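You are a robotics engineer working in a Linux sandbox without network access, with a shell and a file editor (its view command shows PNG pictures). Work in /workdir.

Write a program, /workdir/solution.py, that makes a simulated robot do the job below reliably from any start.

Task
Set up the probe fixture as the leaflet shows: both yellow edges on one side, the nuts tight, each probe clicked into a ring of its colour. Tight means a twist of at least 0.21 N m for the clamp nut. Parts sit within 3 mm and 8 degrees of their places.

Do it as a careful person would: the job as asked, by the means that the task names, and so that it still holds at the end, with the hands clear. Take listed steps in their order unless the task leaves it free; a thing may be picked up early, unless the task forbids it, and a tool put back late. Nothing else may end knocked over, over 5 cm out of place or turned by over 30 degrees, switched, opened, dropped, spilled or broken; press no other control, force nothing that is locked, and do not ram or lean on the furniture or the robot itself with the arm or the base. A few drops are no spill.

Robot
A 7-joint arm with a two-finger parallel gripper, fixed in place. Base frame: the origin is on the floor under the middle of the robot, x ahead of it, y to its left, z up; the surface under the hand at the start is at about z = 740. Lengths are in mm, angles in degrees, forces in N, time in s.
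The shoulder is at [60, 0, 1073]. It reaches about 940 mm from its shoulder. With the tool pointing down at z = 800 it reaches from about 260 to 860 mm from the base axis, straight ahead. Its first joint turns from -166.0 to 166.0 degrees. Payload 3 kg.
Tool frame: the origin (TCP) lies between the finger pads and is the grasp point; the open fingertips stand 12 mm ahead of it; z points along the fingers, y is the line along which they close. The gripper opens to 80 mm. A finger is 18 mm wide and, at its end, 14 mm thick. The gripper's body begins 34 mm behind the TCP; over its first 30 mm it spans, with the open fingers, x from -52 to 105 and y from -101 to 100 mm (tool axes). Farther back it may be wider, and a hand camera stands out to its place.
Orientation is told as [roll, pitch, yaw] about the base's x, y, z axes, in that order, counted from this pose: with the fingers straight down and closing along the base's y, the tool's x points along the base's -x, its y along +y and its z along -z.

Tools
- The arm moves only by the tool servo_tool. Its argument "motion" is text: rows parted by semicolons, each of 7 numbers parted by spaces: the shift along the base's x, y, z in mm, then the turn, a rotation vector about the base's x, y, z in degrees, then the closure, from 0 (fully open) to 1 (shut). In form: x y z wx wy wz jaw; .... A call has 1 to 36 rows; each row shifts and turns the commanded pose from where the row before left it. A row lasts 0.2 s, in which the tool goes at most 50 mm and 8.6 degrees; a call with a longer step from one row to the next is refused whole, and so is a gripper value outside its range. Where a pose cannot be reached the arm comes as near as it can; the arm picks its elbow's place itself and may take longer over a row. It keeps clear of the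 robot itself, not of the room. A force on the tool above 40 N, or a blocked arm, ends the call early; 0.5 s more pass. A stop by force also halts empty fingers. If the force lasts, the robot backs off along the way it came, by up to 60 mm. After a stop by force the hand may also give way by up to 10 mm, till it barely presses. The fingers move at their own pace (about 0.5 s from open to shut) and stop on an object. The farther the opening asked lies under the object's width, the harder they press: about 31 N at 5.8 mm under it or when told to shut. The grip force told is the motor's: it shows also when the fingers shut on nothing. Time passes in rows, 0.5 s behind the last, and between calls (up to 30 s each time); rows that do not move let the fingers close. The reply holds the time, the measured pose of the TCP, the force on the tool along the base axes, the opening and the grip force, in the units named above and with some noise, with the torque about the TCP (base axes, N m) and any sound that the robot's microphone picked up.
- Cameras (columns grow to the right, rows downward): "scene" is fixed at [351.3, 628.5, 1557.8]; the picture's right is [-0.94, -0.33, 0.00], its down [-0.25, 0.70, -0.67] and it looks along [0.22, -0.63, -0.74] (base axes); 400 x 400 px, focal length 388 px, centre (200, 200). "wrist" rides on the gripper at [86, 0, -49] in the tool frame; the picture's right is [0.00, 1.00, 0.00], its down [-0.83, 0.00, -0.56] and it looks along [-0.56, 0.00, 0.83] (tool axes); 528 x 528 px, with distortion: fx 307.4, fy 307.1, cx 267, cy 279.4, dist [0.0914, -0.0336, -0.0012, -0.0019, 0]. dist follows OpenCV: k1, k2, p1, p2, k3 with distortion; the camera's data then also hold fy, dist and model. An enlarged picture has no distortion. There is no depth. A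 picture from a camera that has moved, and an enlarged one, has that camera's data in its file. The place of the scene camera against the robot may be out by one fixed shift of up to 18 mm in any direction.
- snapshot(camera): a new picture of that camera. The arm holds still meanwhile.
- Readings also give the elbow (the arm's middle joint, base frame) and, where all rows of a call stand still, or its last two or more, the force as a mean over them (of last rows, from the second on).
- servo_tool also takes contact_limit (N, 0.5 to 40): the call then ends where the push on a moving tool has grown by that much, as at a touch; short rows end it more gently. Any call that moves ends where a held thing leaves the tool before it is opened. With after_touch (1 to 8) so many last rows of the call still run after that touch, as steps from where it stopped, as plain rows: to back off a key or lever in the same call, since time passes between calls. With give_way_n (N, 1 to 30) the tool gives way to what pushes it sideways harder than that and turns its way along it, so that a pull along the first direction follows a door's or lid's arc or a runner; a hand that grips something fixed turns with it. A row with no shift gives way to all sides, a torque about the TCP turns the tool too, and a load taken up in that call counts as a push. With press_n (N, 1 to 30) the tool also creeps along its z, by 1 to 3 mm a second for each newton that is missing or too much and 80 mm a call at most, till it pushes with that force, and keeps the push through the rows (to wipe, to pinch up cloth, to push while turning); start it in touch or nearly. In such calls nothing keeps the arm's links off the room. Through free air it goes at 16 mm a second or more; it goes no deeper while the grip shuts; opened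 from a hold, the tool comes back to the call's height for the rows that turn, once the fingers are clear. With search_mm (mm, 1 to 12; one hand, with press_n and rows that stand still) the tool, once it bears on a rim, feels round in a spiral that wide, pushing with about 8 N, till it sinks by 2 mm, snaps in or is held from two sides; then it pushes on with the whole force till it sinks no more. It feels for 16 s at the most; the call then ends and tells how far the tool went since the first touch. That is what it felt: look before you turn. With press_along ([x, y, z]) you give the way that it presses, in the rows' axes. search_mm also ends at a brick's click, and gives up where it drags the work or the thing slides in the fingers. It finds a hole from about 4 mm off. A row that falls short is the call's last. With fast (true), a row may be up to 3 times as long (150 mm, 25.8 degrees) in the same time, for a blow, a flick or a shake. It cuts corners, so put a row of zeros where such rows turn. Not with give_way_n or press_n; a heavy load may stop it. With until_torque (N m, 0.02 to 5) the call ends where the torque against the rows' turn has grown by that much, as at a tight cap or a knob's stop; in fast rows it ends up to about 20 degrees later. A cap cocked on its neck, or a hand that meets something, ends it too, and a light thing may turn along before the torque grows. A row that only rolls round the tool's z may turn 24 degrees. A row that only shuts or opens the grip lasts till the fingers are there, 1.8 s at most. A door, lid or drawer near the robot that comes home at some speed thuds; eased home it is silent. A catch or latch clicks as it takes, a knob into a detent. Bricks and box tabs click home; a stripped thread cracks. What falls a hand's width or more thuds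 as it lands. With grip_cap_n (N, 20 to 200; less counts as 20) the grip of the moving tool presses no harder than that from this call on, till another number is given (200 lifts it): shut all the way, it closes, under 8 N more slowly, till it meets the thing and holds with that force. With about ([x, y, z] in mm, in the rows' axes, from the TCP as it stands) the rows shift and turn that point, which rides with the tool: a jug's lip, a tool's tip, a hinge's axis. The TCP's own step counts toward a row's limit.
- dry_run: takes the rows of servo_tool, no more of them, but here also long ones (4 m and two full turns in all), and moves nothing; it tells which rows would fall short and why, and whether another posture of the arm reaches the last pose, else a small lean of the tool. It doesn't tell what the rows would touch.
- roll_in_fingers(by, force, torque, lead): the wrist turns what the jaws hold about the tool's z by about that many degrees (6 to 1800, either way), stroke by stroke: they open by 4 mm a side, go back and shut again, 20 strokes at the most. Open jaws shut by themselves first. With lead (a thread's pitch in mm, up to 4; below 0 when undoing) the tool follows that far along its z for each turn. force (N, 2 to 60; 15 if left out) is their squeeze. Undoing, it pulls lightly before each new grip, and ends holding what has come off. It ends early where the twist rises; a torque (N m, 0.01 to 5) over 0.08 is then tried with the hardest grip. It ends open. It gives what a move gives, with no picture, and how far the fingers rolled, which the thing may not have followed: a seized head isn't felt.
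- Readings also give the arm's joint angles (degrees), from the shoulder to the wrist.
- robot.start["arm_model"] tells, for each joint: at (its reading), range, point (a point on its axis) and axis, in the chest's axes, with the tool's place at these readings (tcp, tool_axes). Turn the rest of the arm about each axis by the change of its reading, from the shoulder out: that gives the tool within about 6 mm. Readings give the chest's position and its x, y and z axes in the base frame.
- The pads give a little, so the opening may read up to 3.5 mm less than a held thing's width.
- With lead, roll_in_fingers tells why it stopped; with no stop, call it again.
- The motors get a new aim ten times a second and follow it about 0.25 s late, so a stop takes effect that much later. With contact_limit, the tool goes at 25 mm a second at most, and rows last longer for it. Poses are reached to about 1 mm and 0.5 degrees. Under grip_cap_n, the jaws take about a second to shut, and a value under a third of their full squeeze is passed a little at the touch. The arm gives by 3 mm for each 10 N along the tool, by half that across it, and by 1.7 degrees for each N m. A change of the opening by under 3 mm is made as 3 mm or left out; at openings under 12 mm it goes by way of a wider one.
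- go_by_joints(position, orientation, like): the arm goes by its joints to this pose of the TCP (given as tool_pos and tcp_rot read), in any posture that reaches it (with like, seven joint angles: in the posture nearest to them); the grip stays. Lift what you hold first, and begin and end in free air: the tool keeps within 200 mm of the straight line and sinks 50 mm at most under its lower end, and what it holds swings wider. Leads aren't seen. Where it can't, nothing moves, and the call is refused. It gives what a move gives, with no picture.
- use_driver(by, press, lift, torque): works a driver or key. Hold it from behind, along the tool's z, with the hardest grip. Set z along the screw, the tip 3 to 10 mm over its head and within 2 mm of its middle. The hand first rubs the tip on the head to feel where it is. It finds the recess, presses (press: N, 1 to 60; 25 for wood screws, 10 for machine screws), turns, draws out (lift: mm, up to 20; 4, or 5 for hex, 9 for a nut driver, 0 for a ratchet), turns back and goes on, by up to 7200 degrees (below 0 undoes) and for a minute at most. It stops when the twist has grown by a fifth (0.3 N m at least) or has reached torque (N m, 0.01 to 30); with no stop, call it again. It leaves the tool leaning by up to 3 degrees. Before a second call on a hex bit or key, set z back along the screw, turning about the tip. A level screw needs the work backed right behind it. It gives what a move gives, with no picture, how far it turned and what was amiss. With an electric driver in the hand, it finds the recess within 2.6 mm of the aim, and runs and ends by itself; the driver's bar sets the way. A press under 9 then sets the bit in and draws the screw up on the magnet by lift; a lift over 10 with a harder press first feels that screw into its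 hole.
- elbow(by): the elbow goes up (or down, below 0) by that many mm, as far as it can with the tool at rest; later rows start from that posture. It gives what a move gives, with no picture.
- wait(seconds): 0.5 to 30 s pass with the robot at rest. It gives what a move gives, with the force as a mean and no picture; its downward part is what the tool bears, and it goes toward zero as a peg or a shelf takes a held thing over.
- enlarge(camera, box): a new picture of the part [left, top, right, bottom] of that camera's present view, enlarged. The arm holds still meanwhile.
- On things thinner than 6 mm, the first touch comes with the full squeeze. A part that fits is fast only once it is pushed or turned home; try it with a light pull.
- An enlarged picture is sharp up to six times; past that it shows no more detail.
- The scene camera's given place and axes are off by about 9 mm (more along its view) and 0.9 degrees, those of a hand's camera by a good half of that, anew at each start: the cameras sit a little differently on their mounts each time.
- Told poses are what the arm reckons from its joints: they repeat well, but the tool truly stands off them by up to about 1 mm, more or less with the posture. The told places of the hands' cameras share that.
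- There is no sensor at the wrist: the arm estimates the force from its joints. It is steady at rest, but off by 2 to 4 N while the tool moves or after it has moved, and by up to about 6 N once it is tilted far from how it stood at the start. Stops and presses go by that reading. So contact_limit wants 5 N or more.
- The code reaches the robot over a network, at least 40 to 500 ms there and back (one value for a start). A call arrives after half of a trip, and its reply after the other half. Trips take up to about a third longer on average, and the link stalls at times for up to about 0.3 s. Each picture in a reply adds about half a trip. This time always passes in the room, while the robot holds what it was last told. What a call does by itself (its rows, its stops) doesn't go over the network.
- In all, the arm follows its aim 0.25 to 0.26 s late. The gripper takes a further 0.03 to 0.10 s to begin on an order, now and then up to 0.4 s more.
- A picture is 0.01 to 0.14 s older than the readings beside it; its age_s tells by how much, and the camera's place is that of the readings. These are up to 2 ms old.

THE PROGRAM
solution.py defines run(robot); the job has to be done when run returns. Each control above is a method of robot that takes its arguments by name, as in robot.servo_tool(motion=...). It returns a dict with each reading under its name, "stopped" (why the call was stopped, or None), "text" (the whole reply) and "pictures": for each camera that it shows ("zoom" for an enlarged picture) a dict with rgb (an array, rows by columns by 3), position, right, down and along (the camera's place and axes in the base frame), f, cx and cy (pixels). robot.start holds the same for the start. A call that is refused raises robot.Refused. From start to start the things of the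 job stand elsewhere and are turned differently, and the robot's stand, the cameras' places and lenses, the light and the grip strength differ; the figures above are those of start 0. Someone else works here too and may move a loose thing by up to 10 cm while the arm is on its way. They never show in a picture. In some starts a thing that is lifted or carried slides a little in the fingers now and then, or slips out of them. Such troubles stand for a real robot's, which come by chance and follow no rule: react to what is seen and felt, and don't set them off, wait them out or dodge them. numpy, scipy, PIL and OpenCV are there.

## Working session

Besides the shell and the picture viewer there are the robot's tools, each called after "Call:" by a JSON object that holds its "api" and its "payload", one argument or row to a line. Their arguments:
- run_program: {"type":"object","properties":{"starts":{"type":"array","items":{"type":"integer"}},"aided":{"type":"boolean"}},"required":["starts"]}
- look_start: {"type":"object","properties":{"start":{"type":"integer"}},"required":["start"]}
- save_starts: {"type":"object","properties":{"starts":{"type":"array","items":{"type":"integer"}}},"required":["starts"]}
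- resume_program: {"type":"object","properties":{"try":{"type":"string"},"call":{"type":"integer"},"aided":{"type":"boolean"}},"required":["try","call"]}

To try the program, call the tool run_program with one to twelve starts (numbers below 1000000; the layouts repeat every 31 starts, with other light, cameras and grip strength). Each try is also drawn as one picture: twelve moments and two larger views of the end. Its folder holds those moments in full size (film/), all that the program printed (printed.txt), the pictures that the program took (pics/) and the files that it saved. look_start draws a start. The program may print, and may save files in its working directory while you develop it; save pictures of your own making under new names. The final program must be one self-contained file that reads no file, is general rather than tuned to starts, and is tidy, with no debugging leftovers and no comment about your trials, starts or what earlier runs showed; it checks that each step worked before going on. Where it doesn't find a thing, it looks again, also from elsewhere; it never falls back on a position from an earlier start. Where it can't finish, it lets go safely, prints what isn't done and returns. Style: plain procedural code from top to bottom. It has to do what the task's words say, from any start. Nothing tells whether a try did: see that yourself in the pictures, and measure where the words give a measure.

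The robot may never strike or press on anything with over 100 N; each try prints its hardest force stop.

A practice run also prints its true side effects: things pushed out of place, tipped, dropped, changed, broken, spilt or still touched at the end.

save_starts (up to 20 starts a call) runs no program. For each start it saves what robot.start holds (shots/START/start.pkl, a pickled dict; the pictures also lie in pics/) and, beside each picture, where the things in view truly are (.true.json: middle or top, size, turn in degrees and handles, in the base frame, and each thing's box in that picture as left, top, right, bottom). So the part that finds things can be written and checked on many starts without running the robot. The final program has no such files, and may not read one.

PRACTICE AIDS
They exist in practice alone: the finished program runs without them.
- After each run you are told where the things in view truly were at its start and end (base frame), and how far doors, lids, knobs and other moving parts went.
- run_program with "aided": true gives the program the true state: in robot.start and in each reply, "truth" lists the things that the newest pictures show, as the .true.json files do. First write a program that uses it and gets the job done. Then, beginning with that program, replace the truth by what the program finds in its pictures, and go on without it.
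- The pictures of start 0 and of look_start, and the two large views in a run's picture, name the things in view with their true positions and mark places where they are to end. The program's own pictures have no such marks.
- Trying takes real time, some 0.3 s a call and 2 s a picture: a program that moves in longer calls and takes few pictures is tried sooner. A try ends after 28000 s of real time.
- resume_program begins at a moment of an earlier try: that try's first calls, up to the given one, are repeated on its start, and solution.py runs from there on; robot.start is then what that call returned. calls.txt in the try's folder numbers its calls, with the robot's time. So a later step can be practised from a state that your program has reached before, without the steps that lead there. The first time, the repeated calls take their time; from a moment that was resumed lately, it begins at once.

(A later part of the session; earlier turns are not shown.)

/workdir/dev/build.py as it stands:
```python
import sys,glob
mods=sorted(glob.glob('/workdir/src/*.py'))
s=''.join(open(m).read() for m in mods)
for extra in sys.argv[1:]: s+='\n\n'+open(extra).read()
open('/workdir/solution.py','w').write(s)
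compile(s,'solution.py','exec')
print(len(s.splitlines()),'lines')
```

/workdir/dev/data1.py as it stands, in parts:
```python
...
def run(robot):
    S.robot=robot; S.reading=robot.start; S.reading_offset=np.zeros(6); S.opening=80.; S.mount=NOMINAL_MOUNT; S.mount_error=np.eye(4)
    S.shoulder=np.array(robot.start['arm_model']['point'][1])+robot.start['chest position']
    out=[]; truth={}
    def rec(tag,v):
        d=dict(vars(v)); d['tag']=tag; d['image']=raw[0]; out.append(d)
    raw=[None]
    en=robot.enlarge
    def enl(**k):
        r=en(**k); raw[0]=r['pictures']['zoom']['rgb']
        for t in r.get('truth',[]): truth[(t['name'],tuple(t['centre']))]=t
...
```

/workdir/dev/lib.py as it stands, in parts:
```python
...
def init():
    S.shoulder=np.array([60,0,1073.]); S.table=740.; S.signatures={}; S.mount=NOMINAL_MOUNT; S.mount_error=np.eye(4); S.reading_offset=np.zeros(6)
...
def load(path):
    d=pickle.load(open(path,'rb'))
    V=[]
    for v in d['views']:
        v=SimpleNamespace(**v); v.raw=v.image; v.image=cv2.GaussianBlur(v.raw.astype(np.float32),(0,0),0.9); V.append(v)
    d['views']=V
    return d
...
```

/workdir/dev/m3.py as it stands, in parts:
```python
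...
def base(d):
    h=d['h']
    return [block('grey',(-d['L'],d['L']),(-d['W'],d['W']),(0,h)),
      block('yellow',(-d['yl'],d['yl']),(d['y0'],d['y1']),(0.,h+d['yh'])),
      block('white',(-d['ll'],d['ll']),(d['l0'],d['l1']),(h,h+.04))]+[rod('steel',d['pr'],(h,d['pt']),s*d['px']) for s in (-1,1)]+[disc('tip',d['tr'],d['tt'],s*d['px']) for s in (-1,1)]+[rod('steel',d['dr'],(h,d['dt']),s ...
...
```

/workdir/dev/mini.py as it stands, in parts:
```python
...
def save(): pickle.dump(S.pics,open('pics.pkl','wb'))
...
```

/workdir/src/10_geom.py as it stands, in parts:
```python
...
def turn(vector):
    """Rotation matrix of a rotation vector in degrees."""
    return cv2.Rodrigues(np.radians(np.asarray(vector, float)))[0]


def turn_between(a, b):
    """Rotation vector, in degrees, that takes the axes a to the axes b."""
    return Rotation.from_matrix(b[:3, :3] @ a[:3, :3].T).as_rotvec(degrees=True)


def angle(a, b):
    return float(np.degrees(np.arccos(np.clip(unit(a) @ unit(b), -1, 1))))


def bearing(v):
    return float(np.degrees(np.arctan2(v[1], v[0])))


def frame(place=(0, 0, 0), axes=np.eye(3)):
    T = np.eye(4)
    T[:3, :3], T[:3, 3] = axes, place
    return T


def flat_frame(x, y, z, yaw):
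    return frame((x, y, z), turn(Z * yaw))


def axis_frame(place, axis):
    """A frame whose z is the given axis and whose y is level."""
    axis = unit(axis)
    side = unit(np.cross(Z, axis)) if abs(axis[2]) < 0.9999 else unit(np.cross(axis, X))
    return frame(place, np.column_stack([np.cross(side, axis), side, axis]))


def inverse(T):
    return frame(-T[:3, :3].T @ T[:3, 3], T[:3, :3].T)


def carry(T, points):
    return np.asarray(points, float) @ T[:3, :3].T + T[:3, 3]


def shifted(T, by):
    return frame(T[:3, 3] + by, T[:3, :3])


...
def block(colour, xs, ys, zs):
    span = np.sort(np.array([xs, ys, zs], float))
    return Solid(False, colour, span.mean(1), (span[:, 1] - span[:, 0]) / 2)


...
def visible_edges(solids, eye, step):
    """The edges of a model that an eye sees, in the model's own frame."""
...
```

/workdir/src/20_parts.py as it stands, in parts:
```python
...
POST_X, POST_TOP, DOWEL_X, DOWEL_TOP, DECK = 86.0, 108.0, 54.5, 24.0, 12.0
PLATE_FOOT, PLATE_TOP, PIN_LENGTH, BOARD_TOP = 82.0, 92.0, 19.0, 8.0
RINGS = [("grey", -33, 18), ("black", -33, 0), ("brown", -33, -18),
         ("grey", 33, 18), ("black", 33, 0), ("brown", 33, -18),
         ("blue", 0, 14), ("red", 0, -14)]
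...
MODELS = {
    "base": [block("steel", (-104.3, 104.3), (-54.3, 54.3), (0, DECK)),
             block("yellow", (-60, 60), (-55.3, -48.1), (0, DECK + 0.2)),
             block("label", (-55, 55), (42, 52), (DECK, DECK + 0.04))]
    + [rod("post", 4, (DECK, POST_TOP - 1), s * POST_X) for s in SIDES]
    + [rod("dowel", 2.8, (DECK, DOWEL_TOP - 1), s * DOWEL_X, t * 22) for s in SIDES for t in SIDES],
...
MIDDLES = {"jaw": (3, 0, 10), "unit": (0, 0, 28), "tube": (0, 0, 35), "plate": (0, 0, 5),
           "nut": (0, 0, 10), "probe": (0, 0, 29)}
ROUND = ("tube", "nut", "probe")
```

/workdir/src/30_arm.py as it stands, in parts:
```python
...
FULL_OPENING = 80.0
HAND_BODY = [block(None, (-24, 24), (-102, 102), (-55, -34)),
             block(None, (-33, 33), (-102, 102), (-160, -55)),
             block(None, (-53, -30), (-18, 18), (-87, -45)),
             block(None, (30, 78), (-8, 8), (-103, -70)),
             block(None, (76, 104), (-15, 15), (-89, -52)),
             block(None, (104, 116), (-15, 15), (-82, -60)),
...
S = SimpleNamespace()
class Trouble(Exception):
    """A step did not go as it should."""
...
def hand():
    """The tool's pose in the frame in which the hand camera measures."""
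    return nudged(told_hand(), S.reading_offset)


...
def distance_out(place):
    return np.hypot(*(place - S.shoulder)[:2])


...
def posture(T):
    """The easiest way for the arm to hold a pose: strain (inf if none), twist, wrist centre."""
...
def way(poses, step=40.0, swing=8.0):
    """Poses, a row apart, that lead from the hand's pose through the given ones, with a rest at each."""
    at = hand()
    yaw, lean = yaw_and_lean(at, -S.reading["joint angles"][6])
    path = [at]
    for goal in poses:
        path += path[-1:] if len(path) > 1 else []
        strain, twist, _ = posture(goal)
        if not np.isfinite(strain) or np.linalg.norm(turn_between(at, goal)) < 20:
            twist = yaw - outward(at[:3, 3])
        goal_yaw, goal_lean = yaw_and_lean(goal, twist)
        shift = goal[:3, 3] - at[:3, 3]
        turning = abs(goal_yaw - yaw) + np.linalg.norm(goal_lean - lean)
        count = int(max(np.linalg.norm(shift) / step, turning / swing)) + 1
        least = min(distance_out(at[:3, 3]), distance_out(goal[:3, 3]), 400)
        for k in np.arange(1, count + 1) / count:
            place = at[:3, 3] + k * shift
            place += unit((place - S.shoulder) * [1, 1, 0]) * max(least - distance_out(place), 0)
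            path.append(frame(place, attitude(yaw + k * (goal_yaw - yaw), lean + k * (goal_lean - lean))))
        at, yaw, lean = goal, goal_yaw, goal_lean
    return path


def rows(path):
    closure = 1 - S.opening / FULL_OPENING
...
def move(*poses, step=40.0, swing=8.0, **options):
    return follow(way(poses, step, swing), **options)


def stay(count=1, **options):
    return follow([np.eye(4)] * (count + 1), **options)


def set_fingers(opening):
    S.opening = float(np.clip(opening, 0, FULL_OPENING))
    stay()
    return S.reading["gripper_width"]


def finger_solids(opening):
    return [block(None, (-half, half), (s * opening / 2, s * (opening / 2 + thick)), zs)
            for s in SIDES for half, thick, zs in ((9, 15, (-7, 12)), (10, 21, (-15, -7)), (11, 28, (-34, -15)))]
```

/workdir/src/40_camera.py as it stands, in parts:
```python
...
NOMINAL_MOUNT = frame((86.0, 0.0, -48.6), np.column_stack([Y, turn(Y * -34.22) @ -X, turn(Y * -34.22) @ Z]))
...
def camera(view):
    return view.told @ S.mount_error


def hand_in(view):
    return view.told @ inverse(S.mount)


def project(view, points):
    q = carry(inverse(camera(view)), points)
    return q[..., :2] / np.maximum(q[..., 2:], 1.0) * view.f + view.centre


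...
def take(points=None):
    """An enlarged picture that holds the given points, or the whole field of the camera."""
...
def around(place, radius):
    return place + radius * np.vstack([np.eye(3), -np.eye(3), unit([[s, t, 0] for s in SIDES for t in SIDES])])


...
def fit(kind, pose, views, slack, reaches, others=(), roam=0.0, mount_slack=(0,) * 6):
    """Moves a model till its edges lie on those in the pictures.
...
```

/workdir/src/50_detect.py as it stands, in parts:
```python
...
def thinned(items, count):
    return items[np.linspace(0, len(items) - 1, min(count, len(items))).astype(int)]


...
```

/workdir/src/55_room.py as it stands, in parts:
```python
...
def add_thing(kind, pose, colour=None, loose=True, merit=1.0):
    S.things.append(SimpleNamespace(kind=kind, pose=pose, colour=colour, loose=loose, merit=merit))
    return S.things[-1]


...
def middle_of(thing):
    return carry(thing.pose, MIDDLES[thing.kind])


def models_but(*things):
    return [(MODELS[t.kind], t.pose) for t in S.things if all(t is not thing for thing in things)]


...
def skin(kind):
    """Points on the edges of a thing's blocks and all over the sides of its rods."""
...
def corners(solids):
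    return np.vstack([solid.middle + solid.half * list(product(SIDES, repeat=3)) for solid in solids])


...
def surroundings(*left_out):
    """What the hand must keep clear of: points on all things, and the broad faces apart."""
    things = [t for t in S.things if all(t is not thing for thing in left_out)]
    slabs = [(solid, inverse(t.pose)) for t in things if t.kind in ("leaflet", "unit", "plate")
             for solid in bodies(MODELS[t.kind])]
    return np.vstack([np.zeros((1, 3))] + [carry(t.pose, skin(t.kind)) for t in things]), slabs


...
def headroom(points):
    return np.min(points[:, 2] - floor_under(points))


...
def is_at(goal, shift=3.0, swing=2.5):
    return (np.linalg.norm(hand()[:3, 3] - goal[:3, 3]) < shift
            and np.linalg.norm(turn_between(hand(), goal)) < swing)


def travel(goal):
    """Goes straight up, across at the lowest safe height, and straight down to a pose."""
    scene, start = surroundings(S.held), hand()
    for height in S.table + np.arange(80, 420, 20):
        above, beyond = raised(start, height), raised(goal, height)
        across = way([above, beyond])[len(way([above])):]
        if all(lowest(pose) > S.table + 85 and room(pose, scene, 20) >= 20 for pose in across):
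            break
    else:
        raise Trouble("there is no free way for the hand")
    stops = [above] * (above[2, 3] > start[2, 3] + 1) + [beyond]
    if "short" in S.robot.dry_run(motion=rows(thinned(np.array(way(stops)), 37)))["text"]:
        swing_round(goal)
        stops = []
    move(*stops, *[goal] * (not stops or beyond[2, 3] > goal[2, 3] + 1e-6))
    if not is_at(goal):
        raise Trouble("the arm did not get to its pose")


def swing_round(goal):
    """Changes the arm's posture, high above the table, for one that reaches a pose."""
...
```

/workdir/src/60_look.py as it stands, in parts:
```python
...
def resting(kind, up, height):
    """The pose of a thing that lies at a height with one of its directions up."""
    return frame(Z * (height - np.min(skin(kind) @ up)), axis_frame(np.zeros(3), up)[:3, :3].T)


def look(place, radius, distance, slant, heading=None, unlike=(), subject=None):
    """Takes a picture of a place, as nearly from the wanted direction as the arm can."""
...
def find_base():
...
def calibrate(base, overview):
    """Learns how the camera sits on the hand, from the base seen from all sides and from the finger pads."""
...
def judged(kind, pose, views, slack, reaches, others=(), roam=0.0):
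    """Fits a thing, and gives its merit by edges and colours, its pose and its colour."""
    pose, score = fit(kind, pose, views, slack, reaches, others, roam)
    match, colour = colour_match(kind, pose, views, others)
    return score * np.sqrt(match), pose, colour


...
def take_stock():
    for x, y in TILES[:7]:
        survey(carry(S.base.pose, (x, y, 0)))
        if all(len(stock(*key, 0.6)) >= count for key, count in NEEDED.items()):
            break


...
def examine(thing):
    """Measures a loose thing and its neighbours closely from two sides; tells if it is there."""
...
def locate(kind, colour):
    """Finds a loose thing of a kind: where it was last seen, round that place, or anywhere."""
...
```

```bash
cd /workdir && python - <<'EOF'
s=open('/workdir/src/30_arm.py').read()
a=s.index('def finger_solids')
s=s[:a]+'''def finger_solids(opening, play=0.0):
    return [block(None, (-half, half), (s * opening / 2, s * (opening / 2 + play + thick)), zs)
            for s in SIDES for half, thick, zs in ((9, 15, (-7, 12)), (10, 21, (-15, -7)), (11, 28, (-34, -15)))]
'''
open('/workdir/src/30_arm.py','w').write(s)
EOF
cat > src/65_plan.py <<'EOF'


# ---------------------------------------------------------------- choosing grasps

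Grip = namedtuple("Grip", "axis width patch aims cost")
Plan = namedtuple("Plan", "cost hand source width spare goal")
PAD_MIDDLE, PLAY, STEEPEST = 3.25, 2.0, 49.0


def grip(axis, width, spans, aims, cost=0.0):
    """A way to hold a thing: the line of closing, the width, where the pads may bear, where to aim them."""
    patch = np.array(list(product(*(np.linspace(a, b, int((b - a) / 1.5) + 1) for a, b in spans))))
    return Grip(axis, width, patch, list(product(*aims)), cost)


GRIPS = {
    "jaw": [grip(Y, 73.6, [(-9, 23), (0, 0), (1, 19)], [(3, 10, 16), [0], (11, 15)], 0.3),
            grip(X, 20, [(0, 0), (-28, 28), (1, 19)], [[0], (0, -8, 8, -15, 15), (11, 15)]),
            grip(Z, 20, [(-9, 9), (-36, 36), (10, 10)], [[0], (0, -15, 15, -28, 28), [10]])],
    "unit": [grip(Y, 54, [(-42, 42), (0, 0), (34, 55)], [(0, -12, 12), [0], (44, 48)]),
             grip(Y, 56, [(-42, 42), (0, 0), (1, 32)], [(0, -30, 30), [0], (10, 22)], 1.0),
             grip(Z, 58, [(-42, 42), (-26, 26), (29, 29)], [(0, -30, 30), (-16, 16), [29]], 1.0)],
    "tube": [grip(Y, 18, [(0, 0), (0, 0), (0, 70)], [[0], [0], (6, 12, 20, 35, 50, 58, 64)])],
    "plate": [grip(Y, 56, [(-99, 99), (0, 0), (1, 9)], [range(-90, 91, 15), [0], [7]])],
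    "nut": [grip(Y, 28, [(0, 0), (0, 0), (6, 17)], [[0], [0], (12, 14)])],
    "probe": [grip(Y, 12, [(0, 0), (0, 0), (19, 44)], [[0], [0], (14, 17, 21, 26, 32, 36, 39, 42, 46, 49)]),
              grip(Y, 4, [(0, 0), (0, 0), (3, 19)], [[0], [0], (3, 7)], 1.5)],
}
TOLERABLE_LEVER = {"jaw": 40, "unit": 12, "tube": 90, "plate": 30, "nut": 40, "probe": 40}


def alike(kind, pose, step=15):
    """A pose, or for a round thing its turns about its own axis that the fingers can meet."""
    if kind not in ROUND:
        return [pose]
    upright = abs(pose[2, 2]) > 0.9
    pose = axis_frame(pose[:3, 3], pose[:3, 2])
    return [pose @ flat_frame(0, 0, 0, yaw) for yaw in range(0, 360, step if upright else 180)]


def lean_cost(pose):
    lean = angle(pose[:3, 2], -Z)
    return 0.7 * (lean / 45) ** 2 + lean / 150 if lean < STEEPEST else np.inf


def grasps(kind, pose):
    """All grasps of a thing that keep the fingertips off its support, each with a cost, cheapest first."""
    found = []
    for source, way_to_hold, tilt in product(alike(kind, pose), GRIPS[kind], np.arange(0, 360, 7.5)):
        for y in [way_to_hold.axis] + [-way_to_hold.axis] * (kind not in ROUND):
            z = turn(y * tilt) @ np.roll(y, 1)
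            axes = source[:3, :3] @ np.column_stack([np.cross(y, z), y, z])
            if abs(axes[2, 1]) > 0.45 or axes[2, 2] > -np.cos(np.radians(STEEPEST)):
                continue
            tips = corners(finger_solids(way_to_hold.width, PLAY)[::3]) @ axes.T
            patch = carry(source, way_to_hold.patch)
            for aim in way_to_hold.aims:
                place = carry(source, aim) - PAD_MIDDLE * axes[:, 2]
                place[2] += max(1.0 - headroom(place + tips), 0)
                on_pad = (patch - place) @ axes
                touched = patch[(np.abs(on_pad[:, 0]) <= 9) & (np.abs(on_pad[:, 2] - PAD_MIDDLE) <= 8.75)]
                extent = np.linalg.norm(np.ptp(touched, axis=0)) if len(touched) else 0
                if extent > 2.9:
                    lever = np.linalg.norm(touched.mean(0) - carry(source, MIDDLES[kind]))
                    cost = way_to_hold.cost + 6 / extent + lever / TOLERABLE_LEVER[kind]
                    found.append((cost + lean_cost(frame(place, axes)), frame(place, axes), source, way_to_hold.width))
    return sorted(found, key=lambda grasp: grasp[0])


def hand_cost(pose, width, scene):
    """How hard a pose is on the arm and how close it comes to things, and the room beside the fingers."""
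    strain = posture(pose)[0]
    if np.isinf(strain):
        return np.inf, 0
    solids = finger_solids(width, PLAY)
    fingers = gap(solids, pose, scene, 9)
    if fingers < 0.6 or headroom(carry(pose, corners(solids))) < 0.3:
        return np.inf, 0
    body = min(gap(HAND_BODY, pose, scene, 14), headroom(carry(pose, corners(HAND_BODY[:-1]))))
    if body < 3:
        return np.inf, 0
    return strain + max(4 - fingers, 0) ** 2 / 8 + max(14 - body, 0) ** 2 / 100, fingers


def best_move(thing, pose, goals, upright=False):
    """The cheapest grasp by which a thing gets from a pose to one of some goals, each with its cost."""
    scene, own, ends = surroundings(thing), (skin(thing.kind), []), {}
    best = Plan(np.inf, *[None] * 5)
    for cost, at, source, width in grasps(thing.kind, pose):
        if cost >= best.cost:
            break
        on_thing = inverse(source) @ at
        key = (np.round(on_thing, 1) + 0.0).tobytes()
        if key not in ends:
            ends[key] = (np.inf, None)
            centred = on_thing[2, 2] < -0.9995 and np.hypot(*on_thing[:2, 3]) < 0.7
            if centred >= upright and gap(HAND_BODY + finger_solids(width + 2 * PLAY), on_thing, own, 2) > 1.5:
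                choices = [(extra + lean_cost(goal @ on_thing), goal) for extra, goal in goals]
                for extra, goal in sorted(choices, key=lambda choice: choice[0]):
                    if extra >= min(ends[key][0], best.cost - cost):
                        break
                    total = extra + hand_cost(goal @ on_thing, width, scene)[0]
                    ends[key] = min(ends[key], (total, goal), key=lambda end: end[0])
        extra, goal = ends[key]
        if cost + extra < best.cost:
            here, spare = hand_cost(at, width, scene)
            if cost + extra + here < best.cost:
                best = Plan(cost + extra + here, at, source, width, spare, goal)
    return best


def free_spot(thing):
    """A bare place on the table, near the robot, where a thing can be put down and taken anew."""
    points = surroundings(thing)[0]
    size = np.linalg.norm((skin(thing.kind) - MIDDLES[thing.kind])[:, :2], axis=1).max()
    spots = carry(S.base.pose, list(product(range(-160, 161, 40), (-135, -165, -195), [0])))
    free = [min(np.linalg.norm((points - spot)[:, :2], axis=1).min(), max(size + 30, 80))
            - abs(distance_out(spot) - 450) / 8 - np.linalg.norm(spot - S.base.pose[:3, 3]) / 20 for spot in spots]
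    return spots[np.argmax(free)]


def laid_down(kind, spot, up, yaw, tip=0):
    """The pose of a thing on the table at a spot, maybe still tipped a little."""
    pose = frame(axes=turn(Z * yaw) @ turn(Y * tip)) @ resting(kind, up, 0)
    return shifted(pose, spot - carry(pose, MIDDLES[kind]) * [1, 1, 0] - Z * carry(pose, skin(kind))[:, 2].min())


def by_way_of_table(thing, goals, upright):
    """The cheapest way to put a thing down so that it can be taken for its goals, or at least turned over."""
    kind, spot, stops = thing.kind, free_spot(thing), []
    up = X if kind == "probe" else Z
    tips = (0, 15, -15) if kind == "nut" else [0]
    for yaw in [0] if kind in ("tube", "nut") else range(0, 360, 30):
        rest = laid_down(kind, spot, up, yaw)
        onward = best_move(thing, rest, goals, upright).cost
        if kind == "nut":
            stops += [(onward + abs(tip) / 30, laid_down(kind, spot, up, yaw, tip))
                      for tip in tips for yaw in range(0, 360, 15)]
        else:
            stops += [(onward, pose) for pose in either_way(kind, rest)]
    plan = best_move(thing, thing.pose, stops)
    if np.isinf(plan.cost) and thing.pose[2, 2] < -0.5:
        plan = best_move(thing, thing.pose, [(5, laid_down(kind, spot, up, yaw, tip)) for up in (X, -X, Y, -Y)
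                                             for tip in tips for yaw in range(0, 360, 30)])
    return plan


def either_way(kind, pose):
    """All poses in which a thing looks and serves the same."""
    poses = alike(kind, pose)
    if kind in ("tube", "jaw"):
        over = frame(Z * 2 * MIDDLES[kind][2], turn(X * 180))
        poses += [each @ over for each in poses]
    return poses
EOF
cat > src/70_job.py <<'EOF'


# ---------------------------------------------------------------- picking and placing

# How far above its seat a thing first meets what guides it there.
ENTRY = {"jaw": DOWEL_TOP - DECK, "unit": 20, "tube": POST_TOP - DECK, "plate": POST_TOP - PLATE_FOOT,
         "nut": POST_TOP - PLATE_TOP, "probe": PIN_LENGTH}


def close_view(points):
    return take(np.vstack([points + 8, points - 8]))


def settle(goal):
    for _ in range(3):
        if is_at(goal, 0.25, 0.2):
            break
        move(goal, step=3, swing=1)


def lower(goal, limit=8, step=5.0):
    """Goes to a pose below, stopping at a touch; tells how far above it the hand has stopped."""
    move(goal, step=step, contact_limit=limit)
    return hand()[2, 3] - goal[2, 3]


def rise(by):
    move(shifted(hand(), Z * by), step=15)


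def holds():
    return S.held is not None and -4.5 < S.reading["gripper_width"] - S.held_width < 2.5


def pick(thing, plan):
    S.opening = min(plan.width + 2 * PLAY + np.clip(plan.spare - 1, 0, 8), FULL_OPENING)
    travel(shifted(plan.hand, Z * 40))
    view = close_view(carry(plan.source, skin(thing.kind)))
    merit, pose, _ = judged(thing.kind, plan.source, [view], [3, 3, 0.2, 0.3, 0.3, 4], [2.5, 1.5, 1, 0.7],
                            models_but(thing), roam=6)
    if merit < 0.45:
        raise Trouble(f"the {thing.kind} is no longer where it was")
    goal = pose @ inverse(plan.source) @ plan.hand
    if thing.kind in ROUND and abs(pose[2, 2]) > 0.9:
        goal = shifted(plan.hand, carry(pose, MIDDLES[thing.kind]) - carry(plan.source, MIDDLES[thing.kind]))
    goal[2, 3] += max(1.0 - headroom(carry(goal, corners(finger_solids(S.opening)))), 0)
    thing.pose = pose
    settle(shifted(goal, Z * 40))
    if lower(goal) > 2.0:
        rise(40)
        raise Trouble(f"the fingers met something beside the {thing.kind}")
    miss = carry(inverse(hand()), goal[:3, 3]) * [1, 0, 1]
    S.held, S.held_width, S.grip = thing, plan.width, shifted(inverse(plan.hand) @ plan.source, miss)
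    set_fingers(0)
    if holds():
        rise(30)
    if not holds():
        raise Trouble(f"the fingers did not keep the {thing.kind}")


def check_grip(view):
    """Measures how the thing sits between the fingers."""
    thing, at = S.held, hand_in(view)
    ways = np.kron(np.eye(2), at[:3, :3]) @ np.diag([2, 0.15, 2, 0.3, 4, 0.3])
    for roam in (0, 10):
        merit, pose, _ = judged(thing.kind, at @ S.grip, [view], ways, [2, 1.2, 0.8, 0.5], roam=roam)
        if merit > 0.55:
            break
    if merit < 0.4 or not holds():
        raise Trouble(f"the {thing.kind} has slipped")
    S.grip = inverse(at) @ pose


def let_go():
    thing, S.held = S.held, None
    if thing:
        thing.pose = hand() @ S.grip
        width = max(S.reading["gripper_width"], S.held_width)
        spare = gap(finger_solids(width, PLAY), hand(), surroundings(thing), 9)
        set_fingers(width + 2 * PLAY + np.clip(spare - 1, 0, 6))
    rise(35)


def put_down(goal):
    travel(shifted(goal, Z * 20) @ inverse(S.grip))
    check_grip(close_view(carry(hand() @ S.grip, skin(S.held.kind))))
    at = goal @ inverse(S.grip)
    at[2, 3] += max(0.5 - headroom(carry(at, corners(finger_solids(S.held_width)))), 0)
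    lower(at, step=3)
    S.held.pose = goal
    let_go()


def fetch(kind, colour, goals):
    """Gets a thing into the hand in a grasp that suits one of the goals, and gives that goal."""
    thing, upright = locate(kind, colour), kind == "nut"
    for turns in range(4):
        plan = best_move(thing, thing.pose, goals, upright)
        detour = by_way_of_table(thing, goals, upright) if plan.cost > (6 if turns else 3.2) else plan
        if plan.cost <= detour.cost * 0.8 or detour is plan:
            pick(thing, plan)
            return plan.goal
        if np.isinf(detour.cost):
            raise Trouble(f"the hand cannot get at the {kind}")
        pick(thing, detour)
        put_down(detour.goal)
        if kind == "nut" and not examine(thing):
            break
    raise Trouble(f"the {kind} does not lie as it was put down")


def insert(goal, guide):
    """Lowers the held thing into its seat; tells how far above the seat it has stopped."""
    thing, entry = S.held, ENTRY[S.held.kind]
    for _ in range(3):
        travel(shifted(goal, Z * (entry + 14)) @ inverse(S.grip))
        shape = skin(thing.kind)
        view = close_view(np.vstack([carry(hand() @ S.grip, shape), around(goal[:3, 3] + Z * entry, 25)]))
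        check_grip(view)
        thing.pose = hand() @ S.grip
        seen, score = fit(guide.kind, guide.pose, [view], [0.5, 0.5, 0.2, 0, 0, 0.2], [1.5, 1, 0.7], models_but(guide))
        seat = seen @ inverse(guide.pose) @ goal if score > 0.45 else goal
        at = seat @ inverse(S.grip)
        move(shifted(at, Z * (entry + 3)), step=5, swing=2)
        settle(shifted(at, Z * (entry + 3)))
        left = lower(shifted(at, Z * (entry - 6)), step=1.5) + entry - 6
        if left > entry - 4:
            stay(2, press_n=8, search_mm=3, press_along=[0, 0, -1])
            left = hand()[2, 3] - at[2, 3]
        if left <= entry - 4:
            return lower(shifted(hand(), -Z * (left + 0.7)), limit=12, step=3) - 0.7
        rise(10)
    raise Trouble(f"the {thing.kind} does not go in")


def seated(thing, seat):
    """Looks whether a thing sits where it belongs."""
    place = carry(seat, MIDDLES[thing.kind])
    size = np.linalg.norm(skin(thing.kind) - MIDDLES[thing.kind], axis=1).max()
    thing.pose = seat
    view = look(place, size + 15, 170 + size, 32, subject=thing)
    merit, thing.pose, _ = judged(thing.kind, seat, [view], [0.6, 0.6, 3, 2, 2, 1], [3, 2, 1.2, 0.8], models_but(thing))
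    off = middle_of(thing) - place
    return merit > 0.45 and np.linalg.norm(off) < 2.0 and angle(thing.pose[:3, 2], seat[:3, 2]) < 4


def mount(kind, seat, guide):
    goal = fetch(kind, None, [(0, pose) for pose in either_way(kind, seat)])
    thing = S.held
    insert(goal, guide)
    let_go()
    if not seated(thing, goal):
        raise Trouble(f"the {kind} does not sit in its place")
    thing.loose = False
    return thing


def recover():
    if holds():
        rise(30)
        spot = free_spot(S.held)
        pose = hand() @ S.grip
        pose = shifted(pose, spot - carry(pose, MIDDLES[S.held.kind]) * [1, 1, 0])
        put_down(shifted(pose, Z * (S.table - carry(pose, skin(S.held.kind))[:, 2].min())))
    else:
        let_go()


def attempt(step, *arguments):
    for left in range(3, -1, -1):
        try:
            return step(*arguments)
        except Trouble:
            recover()
            if not left:
                raise


def begin(robot):
    start = robot.start
    S.robot, S.reading, S.reading_offset, S.opening = robot, start, np.zeros(6), FULL_OPENING
    S.mount, S.mount_error = NOMINAL_MOUNT, np.eye(4)
    S.shoulder = np.add(start["arm_model"]["point"][1], start["chest position"])
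    S.table, S.signatures, S.things, S.held = 740.0, {}, [], None
    S.base, overview = find_base()
    if not calibrate(S.base, overview):
        raise Trouble("the camera could not be calibrated")
    add_thing("leaflet", S.base.pose @ frame((0, 213, 0), turn(X * 63)), loose=False)
    take_stock()
EOF
cat > dev/log.py <<'EOF'
import pickle,time,sys,traceback
from PIL import Image
np.set_printoptions(suppress=True,precision=2,linewidth=200)
LOG=open('log.txt','w') if __name__!='offline' else sys.stdout
DV=SimpleNamespace(n=0,views=[],truth={},t0=time.time())
def L(*a):
    print(f'[{DV.n}]',*a,file=LOG); LOG.flush()
def loc(T):
    b=getattr(S,'base',None)
    Q=inverse(b.pose)@T if b else T
    return f'{Q[:3,3].round(1)} z{Q[:3,2].round(3)} yaw{bearing(Q[:3,0]):.1f}'
class Spy:
    def __init__(s,r): s.r=r; s.start=r.start; s.Refused=r.Refused
    def __getattr__(s,name):
        f=getattr(s.r,name)
        def call(**k):
            r=f(**k); DV.n+=1
            o={a:b for a,b in k.items() if a!='motion'}
            if name=='enlarge': DV.raw=r['pictures']['zoom']['rgb']
            elif name=='dry_run':
                if 'short' in r['text']: L('   dry',r['text'][:300])
            elif o or r.get('stopped') or 'sound' in r['text'] or 'hear' in r['text']:
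                std=('t:','tool_pos','tcp_rot','contact_force','ft_torque','gripper_width','finger_force','joint angles','elbow','chest')
                extra=' | '.join(l for l in r['text'].split('\n') if l and not l.startswith(std))
                L('  ',name,o,'z',r['tool_pos'][2],'F',r['contact_force'],'w',r['gripper_width'],extra[:400])
            return r
        return call
def wrap(name,after):
    f=globals()[name]
    def g(*a,**k):
        try: r=f(*a,**k)
        except Trouble as e:
            if not getattr(e,'told',0): L('TROUBLE in',name,e,'hand',loc(hand()),S.reading['joint angles']); e.told=1
            raise
        after(r,*a,**k); return r
    globals()[name]=g
def _take(v,*a,**k):
    v.raw=DV.raw; v.n=DV.n; DV.views.append(v)
wrap('take',_take)
def overlay(v,items,name):
    im=cv2.resize(v.raw,None,fx=1.5,fy=1.5,interpolation=cv2.INTER_CUBIC); eye=camera(v)[:3,3]
    for kind,pose in items:
        p,_=visible_edges(MODELS[kind],carry(inverse(pose),eye),.6 if kind in MIDDLES else 2)
        for q in np.round((project(v,carry(pose,p))+.5)*1.5-.5).astype(int):
            if 0<=q[0]<792 and 0<=q[1]<792: im[q[1],q[0]]=(0,255,0)
    Image.fromarray(im).save(f'o{v.n:03d}_{name}.jpg',quality=90)
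def allthings(): return [(t.kind,t.pose) for t in S.things if t.kind!='leaflet']
def _fit(r,kind,pose,views,*a,**k):
    who=sys._getframe(2).f_code.co_name
    if who=='judged': return
    if who=='insert': L(' guide',kind,(r[0][:3,3]-pose[:3,3]).round(2),round(r[1],2)); overlay(views[0],[(kind,r[0]),(S.held.kind,S.held.pose)],'insert')
wrap('fit',_fit)
def _judged(r,kind,pose,views,*a,**k):
    who=sys._getframe(2).f_code.co_name
    if who in('survey','examine','<listcomp>'): return
    m=MIDDLES[kind]; d=carry(r[1],m)-carry(pose,m); w=turn_between(pose,r[1])
    if who=='check_grip': R=hand()[:3,:3]; d=d@R; w=w@R
    L(' fit',who,kind,round(r[0],2),'d',d.round(2),'w',w.round(1)); overlay(views[0],[(kind,r[1])],who)
wrap('judged',_judged)
wrap('calibrate',lambda r,b,o:L('calibrate',r,b.pose[:3,3].round(1),round(bearing(b.pose[:3,0]),2),S.mount_error[:3,3].round(1)))
def _survey(r,*a,**k):
    L('survey',carry(inverse(S.base.pose),a[0]).round(),' '.join(f'{t.colour or t.kind}:{t.merit:.2f}' for t in S.things)); overlay(DV.views[-1],allthings(),'survey')
wrap('survey',_survey)
def _ex(r,t):
    L('examine',t.kind,t.colour,r,round(t.merit,2),loc(t.pose))
    for v in DV.views[-2:]: overlay(v,allthings()+[(t.kind,t.pose)],'examine')
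wrap('examine',_ex)
_pick=pick
def pick(thing,plan):
    L('pick',thing.kind,'cost',round(plan.cost,2),'w',plan.width,'spare',round(plan.spare,1),'hand',loc(plan.hand),'-> ',loc(plan.goal@inverse(plan.source)@plan.hand))
    return _pick(thing,plan)
wrap('pick',lambda r,*a:L(' picked w',S.reading['gripper_width'],'F',S.reading['contact_force'],S.reading['finger_force']))
wrap('settle',lambda r,g:L(' settle',(hand()[:3,3]-g[:3,3]).round(2),turn_between(g,hand()).round(2)))
wrap('insert',lambda r,*a:L(' inserted, left',round(r,2)))
wrap('seated',lambda r,t,s:L(' seated',r,loc(t.pose),'cpu',round(time.process_time()),'real',round(time.time()-DV.t0)))
for n in ('travel','fetch','mount','locate','check_grip','put_down','look'): wrap(n,lambda *a,**k:None)
def dump(name='state.pkl'):
    pickle.dump({k:v for k,v in vars(S).items() if k not in('robot','signatures')},open(name,'wb'))
def dump_views():
    pickle.dump(dict(views=[{**vars(v),'image':v.raw,'raw':None} for v in DV.views],D=S.mount_error),open('views.pkl','wb'))
EOF
cat > dev/main1.py <<'EOF'
def run(robot):
    try:
        begin(Spy(robot)); dump('s0.pkl')
        B=S.base.pose
        for s in SIDES: attempt(mount,'jaw',B@flat_frame(s*DOWEL_X,0,DECK,90+90*s),S.base)
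        attempt(mount,'unit',B@frame(Z*DECK),S.base)
        for s in SIDES: attempt(mount,'tube',B@frame((s*POST_X,0,DECK)),S.base)
        S.plate=attempt(mount,'plate',B@frame(Z*PLATE_FOOT),S.base)
        L('DONE'); dump()
    except Exception: L(traceback.format_exc())
    dump_views()
EOF
python dev/build.py dev/log.py dev/main1.py
cat > dev/t7.py <<'EOF'
exec(open('/workdir/dev/lib.py').read())
O=pickle.load(open('dev/cols.pkl','rb'))
for st in (4,):
    d=load(f'/workdir/runs/009_start{st}/data.pkl'); init(); B=d['B']; S.table=B[2,3]; S.things=[]; S.held=None
    S.base=add_thing('base',B,loose=False); add_thing("leaflet", B @ frame((0, 213, 0), turn(X * 63)), loose=False)
    add_thing('nest board',B@frame((-315,45,0)),loose=False); add_thing('probe board',B@frame((310,40,0)),loose=False)
    T=[add_thing(o['kind'],o['pose']) for o in O if o['st']==st]
    def loc(T): Q=inverse(B)@T; return f'{Q[:3,3].round(1)} z{Q[:3,2].round(2)} yaw{bearing(Q[:3,0]):.0f}'
    seats=[('jaw',flat_frame(s*DOWEL_X,0,DECK,90+90*s)) for s in SIDES]+[('unit',frame(Z*12))]+[('tube',frame((s*86,0,12))) for s in SIDES]+[('plate',frame(Z*82))]+[('nut',frame((s*86,0,92))) for s in SIDES]+[('probe',frame((x,y,73))) for _,x,y in RINGS]
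    for kind,seat in seats:
        th=[t for t in S.things if t.kind==kind and t.loose][0]; seat=B@seat
        goals=[(up/12,shifted(p,Z*up)) for p in either_way(kind,seat) for up in ((0,4,8) if kind=='probe' else (0,))]
        t=time.time(); p=best_move(th,th.pose,goals,kind=='nut'); t1=time.time()-t
        print(kind,round(p.cost,2),round(t1,1),p.hand is not None and (p.width,loc(p.hand),loc(p.goal@inverse(p.source)@p.hand)))
        if p.cost>3.2:
            t=time.time(); p=by_way_of_table(th,goals,kind=='nut'); print('   via',round(p.cost,2),round(time.time()-t,1),p.hand is not None and (p.width,loc(p.hand),loc(p.goal@inverse(p.source)@p.hand)))
        th.pose=seat; th.loose=False
EOF
python dev/t7.py
```

```text
1512 lines
jaw inf 1.1 False
   via 1.89 9.8 (20, '[-387.7  -44.5   22.2] z[ 0.  0. -1.] yaw-91', '[   2.1 -197.1   14.2] z[ 0.  0. -1.] yaw-135')
jaw 1.81 0.8 (73.6, '[-330.3  -43.1   26.1] z[ 0.25  0.02 -0.97] yaw5', '[43.7  0.  30.1] z[ 0.26  0.   -0.97] yaw0')
unit 1.74 0.1 (54, '[-211.9   -2.8   55.3] z[ 0.09 -0.04 -1.  ] yaw-25', '[-0.4 -0.  59.2] z[ 0.13  0.   -0.99] yaw0')
tube 2.11 2.6 (18, '[-382.    75.7   74.8] z[-0.25  0.44 -0.86] yaw-60', '[-86.    1.6  78.8] z[-0.   -0.5  -0.87] yaw90')
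tube 1.4 2.4 (18, '[-181.6   91.9   67.3] z[-0.    0.01 -1.  ] yaw-135', '[86.   0.  79.2] z[-0.  0. -1.] yaw-45')
plate inf 1.1 False
   via inf 5.3 False
nut inf 0.2 False
   via 1.84 1.5 (28, '[348.4 166.3  23.5] z[ 0.1   0.37 -0.92] yaw-105', '[   0.  -193.8   16.1] z[-0.   -0.38 -0.92] yaw90')
nut 0.64 0.4 (28, '[237.4 119.5  24.8] z[ 0.  0. -1.] yaw180', '[ 86.    0.  109.2] z[-0.  0. -1.] yaw-45')
probe 3.58 1.2 (12, '[277.8  57.3  23.8] z[ 0.59 -0.39 -0.71] yaw-34', '[-24.6  22.8 111.3] z[-0.61 -0.35 -0.71] yaw30')
   via 3.62 14.1 (12, '[282.7  54.   22.1] z[ 0.11 -0.07 -0.99] yaw-34', '[   3.3 -194.1   13.8] z[-0.13 -0.03 -0.99] yaw-165')
probe inf 1.9 False
   via 4.06 16.1 (12, '[138.3 -88.9  13. ] z[-0.  0. -1.] yaw-22', '[   2.9 -194.2   12.7] z[-0. -0. -1.] yaw15')
probe inf 1.9 False
   via 4.54 18.7 (12, '[285.7 -19.9  21. ] z[-0. -0. -1.] yaw-137', '[   6.8 -193.2   12.7] z[-0. -0. -1.] yaw15')
probe 3.62 1.3 (12, '[392.9 -82.4  23.8] z[-0.6   0.38 -0.71] yaw147', '[ 39.9  24.8 114.3] z[-0.5  -0.5  -0.71] yaw45')
   via 4.58 13.8 (12, '[391.3 -81.4  22.1] z[-0.11  0.07 -0.99] yaw147', '[  10.1 -192.3   13.8] z[-0.13 -0.03 -0.99] yaw-165')
probe 4.62 1.3 (12, '[396.3  66.4  23.9] z[ 0.67 -0.21 -0.71] yaw-18', '[ 37.8  -8.4 111.3] z[-0.35  0.61 -0.71] yaw-60')
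   via 3.96 16.9 (12, '[402.3  64.5  21. ] z[-0.  0. -1.] yaw162', '[   2.9 -194.2   12.6] z[-0. -0. -1.] yaw15')
probe inf 1.8 False
   via 4.98 16.7 (12, '[339.1 -65.3  21.1] z[-0.    0.01 -1.  ] yaw-82', '[  11.6 -198.1   12.8] z[-0.  0. -1.] yaw-15')
probe inf 2.1 False
   via 6.17 23.2 (12, '[345.1 -16.   22.1] z[ 0.12  0.06 -0.99] yaw26', '[  -2.5 -195.7   13.8] z[-0.13 -0.03 -0.99] yaw-165')
probe inf 2.1 False
   via 4.79 21.3 (12, '[343.5  42.5  21. ] z[-0. -0. -1.] yaw-136', '[  -2.9 -195.8   12.7] z[-0. -0. -1.] yaw15')
```

Call:
{"api": "run_program", "payload": {
  "starts": [0,1,6]
}}

```text
start 0: the program ran to its end; ended at 0 s after 0 calls; force stops 0; side effects: none; picture: runs/010_start0/film.png
truly, at the start (base frame, mm): nest jaw middle [602.0, 363.0, 758.0], turned -69.0 degrees; spacer tube middle [794.0, 156.0, 775.0], turned 150.0 degrees; nest jaw middle [476.0, 248.0, 750.0], turned 28.0 degrees; spacer tube middle [512.0, 393.0, 775.0], turned 112.0 degrees; master unit middle [631.0, 218.0, 777.0], turned 1.0 degrees; probe plate middle [767.0, 297.0, 765.0], turned -87.0 degrees; clamp nut middle [731.0, -201.0, 753.0], turned 25.0 degrees; clamp nut middle [671.0, -239.0, 756.0], turned 159.0 degrees; brown probe middle [598.0, -314.0, 754.0], turned -33.0 degrees; black probe middle [563.0, -189.0, 746.0], turned -43.0 degrees; grey probe middle [543.0, -389.0, 754.0], turned 94.0 degrees; brown probe middle [560.0, -355.0, 754.0], turned -14.0 degrees; black probe middle [783.0, -394.0, 754.0], turned 52.0 degrees; grey probe middle [606.0, -414.0, 754.0], turned -1.0 degrees; red probe middle [665.0, -317.0, 754.0], turned -43.0 degrees; blue probe middle [565.0, -290.0, 754.0], turned 84.0 degrees
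truly, at the end (base frame, mm): nest jaw middle [602.0, 363.0, 758.0], turned -69.0 degrees; spacer tube middle [794.0, 156.0, 775.0], turned 150.0 degrees; nest jaw middle [476.0, 248.0, 750.0], turned 28.0 degrees; spacer tube middle [512.0, 393.0, 775.0], turned 112.0 degrees; master unit middle [631.0, 218.0, 777.0], turned 1.0 degrees; probe plate middle [767.0, 297.0, 765.0], turned -87.0 degrees; clamp nut middle [731.0, -201.0, 753.0], turned 25.0 degrees; clamp nut middle [671.0, -239.0, 756.0], turned 159.0 degrees; brown probe middle [598.0, -314.0, 754.0], turned -33.0 degrees; black probe middle [563.0, -189.0, 746.0], turned -43.0 degrees; grey probe middle [543.0, -389.0, 754.0], turned 94.0 degrees; brown probe middle [560.0, -355.0, 754.0], turned -14.0 degrees; black probe middle [783.0, -394.0, 754.0], turned 52.0 degrees; grey probe middle [606.0, -414.0, 754.0], turned -1.0 degrees; red probe middle [665.0, -317.0, 754.0], turned -43.0 degrees; blue probe middle [565.0, -290.0, 754.0], turned 84.0 degrees

start 1: the program ran to its end; ended at 0 s after 0 calls; force stops 0; side effects: none; picture: runs/010_start1/film.png
truly, at the start (base frame, mm): nest jaw middle [607.0, 303.0, 758.0], turned 147.0 degrees; spacer tube middle [696.0, 345.0, 783.0], turned 2.0 degrees; nest jaw middle [510.0, 224.0, 756.0], turned -62.0 degrees; spacer tube middle [514.0, 411.0, 748.0], turned -127.0 degrees; master unit middle [618.0, 102.0, 775.0], turned -94.0 degrees; probe plate middle [755.0, 235.0, 765.0], turned -90.0 degrees; clamp nut middle [793.0, -403.0, 756.0], turned 146.0 degrees; clamp nut middle [736.0, -295.0, 756.0], turned -11.0 degrees; brown probe middle [541.0, -411.0, 754.0], turned 77.0 degrees; black probe middle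 [606.0, -331.0, 754.0], turned -65.0 degrees; grey probe middle [643.0, -433.0, 754.0], turned 62.0 degrees; brown probe middle [598.0, -434.0, 754.0], turned -4.0 degrees; black probe middle [769.0, -482.0, 754.0], turned 57.0 degrees; grey probe middle [545.0, -338.0, 754.0], turned 12.0 degrees; red probe middle [576.0, -337.0, 754.0], turned -159.0 degrees; blue probe middle [661.0, -487.0, 754.0], turned -55.0 degrees
truly, at the end (base frame, mm): nest jaw middle [607.0, 303.0, 758.0], turned 147.0 degrees; spacer tube middle [696.0, 345.0, 783.0], turned 2.0 degrees; nest jaw middle [510.0, 224.0, 756.0], turned -62.0 degrees; spacer tube middle [514.0, 411.0, 748.0], turned -127.0 degrees; master unit middle [618.0, 102.0, 775.0], turned -94.0 degrees; probe plate middle [755.0, 235.0, 765.0], turned -90.0 degrees; clamp nut middle [793.0, -403.0, 756.0], turned 146.0 degrees; clamp nut middle [736.0, -295.0, 756.0], turned -11.0 degrees; brown probe middle [541.0, -411.0, 754.0], turned 77.0 degrees; black probe middle [606.0, -331.0, 754.0], turned -65.0 degrees; grey probe middle [643.0, -433.0, 754.0], turned 62.0 degrees; brown probe middle [598.0, -434.0, 754.0], turned -4.0 degrees; black probe middle [769.0, -482.0, 754.0], turned 57.0 degrees; grey probe middle [545.0, -338.0, 754.0], turned 12.0 degrees; red probe middle [576.0, -337.0, 754.0], turned -159.0 degrees; blue probe middle [661.0, -487.0, 754.0], turned -55.0 degrees

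start 6: the program ran to its end; ended at 0 s after 0 calls; force stops 0; side effects: none; picture: runs/010_start6/film.png
truly, at the start (base frame, mm): nest jaw middle [568.0, 290.0, 758.0], turned -60.0 degrees; spacer tube middle [665.0, 320.0, 783.0], turned 90.0 degrees; nest jaw middle [511.0, 200.0, 756.0], turned 176.0 degrees; spacer tube middle [672.0, 234.0, 783.0], turned 126.0 degrees; master unit middle [670.0, 130.0, 777.0], turned -104.0 degrees; probe plate middle [755.0, 235.0, 765.0], turned -90.0 degrees; clamp nut middle [800.0, -243.0, 748.0], turned 92.0 degrees; clamp nut middle [689.0, -325.0, 756.0], turned 64.0 degrees; brown probe middle [565.0, -406.0, 754.0], turned 102.0 degrees; black probe middle [621.0, -316.0, 754.0], turned 17.0 degrees; grey probe middle [602.0, -425.0, 754.0], turned 127.0 degrees; brown probe middle [617.0, -353.0, 754.0], turned 119.0 degrees; black probe middle [695.0, -461.0, 754.0], turned 48.0 degrees; grey probe middle [676.0, -419.0, 754.0], turned 5.0 degrees; red probe middle [609.0, -475.0, 754.0], turned 55.0 degrees; blue probe middle [555.0, -477.0, 754.0], turned 78.0 degrees
truly, at the end (base frame, mm): nest jaw middle [568.0, 290.0, 758.0], turned -60.0 degrees; spacer tube middle [665.0, 320.0, 783.0], turned 90.0 degrees; nest jaw middle [511.0, 200.0, 756.0], turned 176.0 degrees; spacer tube middle [672.0, 234.0, 783.0], turned 126.0 degrees; master unit middle [670.0, 130.0, 777.0], turned -104.0 degrees; probe plate middle [755.0, 235.0, 765.0], turned -90.0 degrees; clamp nut middle [800.0, -243.0, 748.0], turned 92.0 degrees; clamp nut middle [689.0, -325.0, 756.0], turned 64.0 degrees; brown probe middle [565.0, -406.0, 754.0], turned 102.0 degrees; black probe middle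 [621.0, -316.0, 754.0], turned 17.0 degrees; grey probe middle [602.0, -425.0, 754.0], turned 127.0 degrees; brown probe middle [617.0, -353.0, 754.0], turned 119.0 degrees; black probe middle [695.0, -461.0, 754.0], turned 48.0 degrees; grey probe middle [676.0, -419.0, 754.0], turned 5.0 degrees; red probe middle [609.0, -475.0, 754.0], turned 55.0 degrees; blue probe middle [555.0, -477.0, 754.0], turned 78.0 degrees
```

```bash
cd /workdir && cat runs/010_start0/log.txt; wc -l src/*
```

```text
[0] Traceback (most recent call last):
  File "solution.py", line 1504, in run
    begin(Spy(robot)); dump('s0.pkl')
    ~~~~~^^^^^^^^^^^^
  File "solution.py", line 1413, in begin
    S.base, overview = find_base()
                       ~~~~~~~~~^^
  File "solution.py", line 912, in find_base
    travel(viewpoint(place, 480, heading, 22, 20))
    ~~~~~~^^^^^^^^^^^^^^^^^^^^^^^^^^^^^^^^^^^^^^^^
  File "solution.py", line 1450, in g
    try: r=f(*a,**k)
           ~^^^^^^^^
  File "solution.py", line 839, in travel
    stops = [above] * (above[2, 3] > start[2, 3] + 1) + [beyond]
            ~~~~~~~~^~~~~~~~~~~~~~~~~~~~~~~~~~~~~~~~~
TypeError: can't multiply sequence by non-int of type 'numpy.bool'

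   11 src/00_head.py
  166 src/10_geom.py
   51 src/20_parts.py
  140 src/30_arm.py
  189 src/40_camera.py
  170 src/50_detect.py
  135 src/55_room.py
  212 src/60_look.py
  154 src/65_plan.py
  189 src/70_job.py
 1417 total
```

```bash
cd /workdir && python - <<'EOF'
s=open('/workdir/src/55_room.py').read()
a=s.index("    stops = [above] *"); b=s.index("    if not is_at(goal):")
s=s[:a]+'''    if "short" in S.robot.dry_run(motion=rows(thinned(np.array(way([above, beyond, goal])), 37)))["text"]:
        swing_round(goal)
        move(goal)
    else:
        move(above, beyond, goal)
'''+s[b:]
open('/workdir/src/55_room.py','w').write(s)
s=open('/workdir/src/30_arm.py').read()
s=s.replace('''        path += path[-1:] if len(path) > 1 else []
''','''        if goal is not poses[-1] and np.allclose(goal, at) or len(path) > 1 and np.allclose(goal, at):
            continue
        path += path[-1:] if len(path) > 1 else []
''').replace("if goal is not poses[-1] and np.allclose(goal, at) or len(path) > 1 and np.allclose(goal, at):","if np.allclose(goal, at):")
s=s.replace('''    return path


def rows''','''    return path if len(path) > 1 else path * 2


def rows''')
open('/workdir/src/30_arm.py','w').write(s)
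s=open('/workdir/src/55_room.py').read()
s=s.replace("across = way([above, beyond])[len(way([above])):]","across = [pose for pose in way([above, beyond]) if np.abs(pose - start)[:2].max() > 0.01]")
open('/workdir/src/55_room.py','w').write(s)
EOF
python dev/build.py dev/log.py dev/main1.py
```

```text
1514 lines
```

Call:
{"api": "run_program", "payload": {
  "starts": [6]
}}

```text
start 6: the program ran to its end; ended at 124 s after 61 calls; force stops 0; side effects: none; picture: runs/011_start6/film.png
truly, at the start (base frame, mm): nest jaw middle [568.0, 290.0, 758.0], turned -60.0 degrees; spacer tube middle [665.0, 320.0, 783.0], turned 90.0 degrees; nest jaw middle [511.0, 200.0, 756.0], turned 176.0 degrees; spacer tube middle [672.0, 234.0, 783.0], turned 126.0 degrees; master unit middle [670.0, 130.0, 777.0], turned -104.0 degrees; probe plate middle [755.0, 235.0, 765.0], turned -90.0 degrees; clamp nut middle [800.0, -243.0, 748.0], turned 92.0 degrees; clamp nut middle [689.0, -325.0, 756.0], turned 64.0 degrees; brown probe middle [565.0, -406.0, 754.0], turned 102.0 degrees; black probe middle [621.0, -316.0, 754.0], turned 17.0 degrees; grey probe middle [602.0, -425.0, 754.0], turned 127.0 degrees; brown probe middle [617.0, -353.0, 754.0], turned 119.0 degrees; black probe middle [695.0, -461.0, 754.0], turned 48.0 degrees; grey probe middle [676.0, -419.0, 754.0], turned 5.0 degrees; red probe middle [609.0, -475.0, 754.0], turned 55.0 degrees; blue probe middle [555.0, -477.0, 754.0], turned 78.0 degrees
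truly, at the end (base frame, mm): nest jaw middle [610.0, 226.0, 758.0], turned -67.0 degrees; spacer tube middle [665.0, 320.0, 783.0], turned 90.0 degrees; nest jaw middle [511.0, 200.0, 756.0], turned 176.0 degrees; spacer tube middle [672.0, 234.0, 783.0], turned 126.0 degrees; master unit middle [670.0, 130.0, 777.0], turned -104.0 degrees; probe plate middle [755.0, 235.0, 765.0], turned -90.0 degrees; clamp nut middle [800.0, -243.0, 748.0], turned 92.0 degrees; clamp nut middle [689.0, -325.0, 756.0], turned 64.0 degrees; brown probe middle [565.0, -406.0, 754.0], turned 102.0 degrees; black probe middle [621.0, -316.0, 754.0], turned 17.0 degrees; grey probe middle [602.0, -425.0, 754.0], turned 127.0 degrees; brown probe middle [617.0, -353.0, 754.0], turned 119.0 degrees; black probe middle [695.0, -461.0, 754.0], turned 48.0 degrees; grey probe middle [676.0, -419.0, 754.0], turned 5.0 degrees; red probe middle [609.0, -475.0, 754.0], turned 55.0 degrees; blue probe middle [555.0, -477.0, 754.0], turned 78.0 degrees
```

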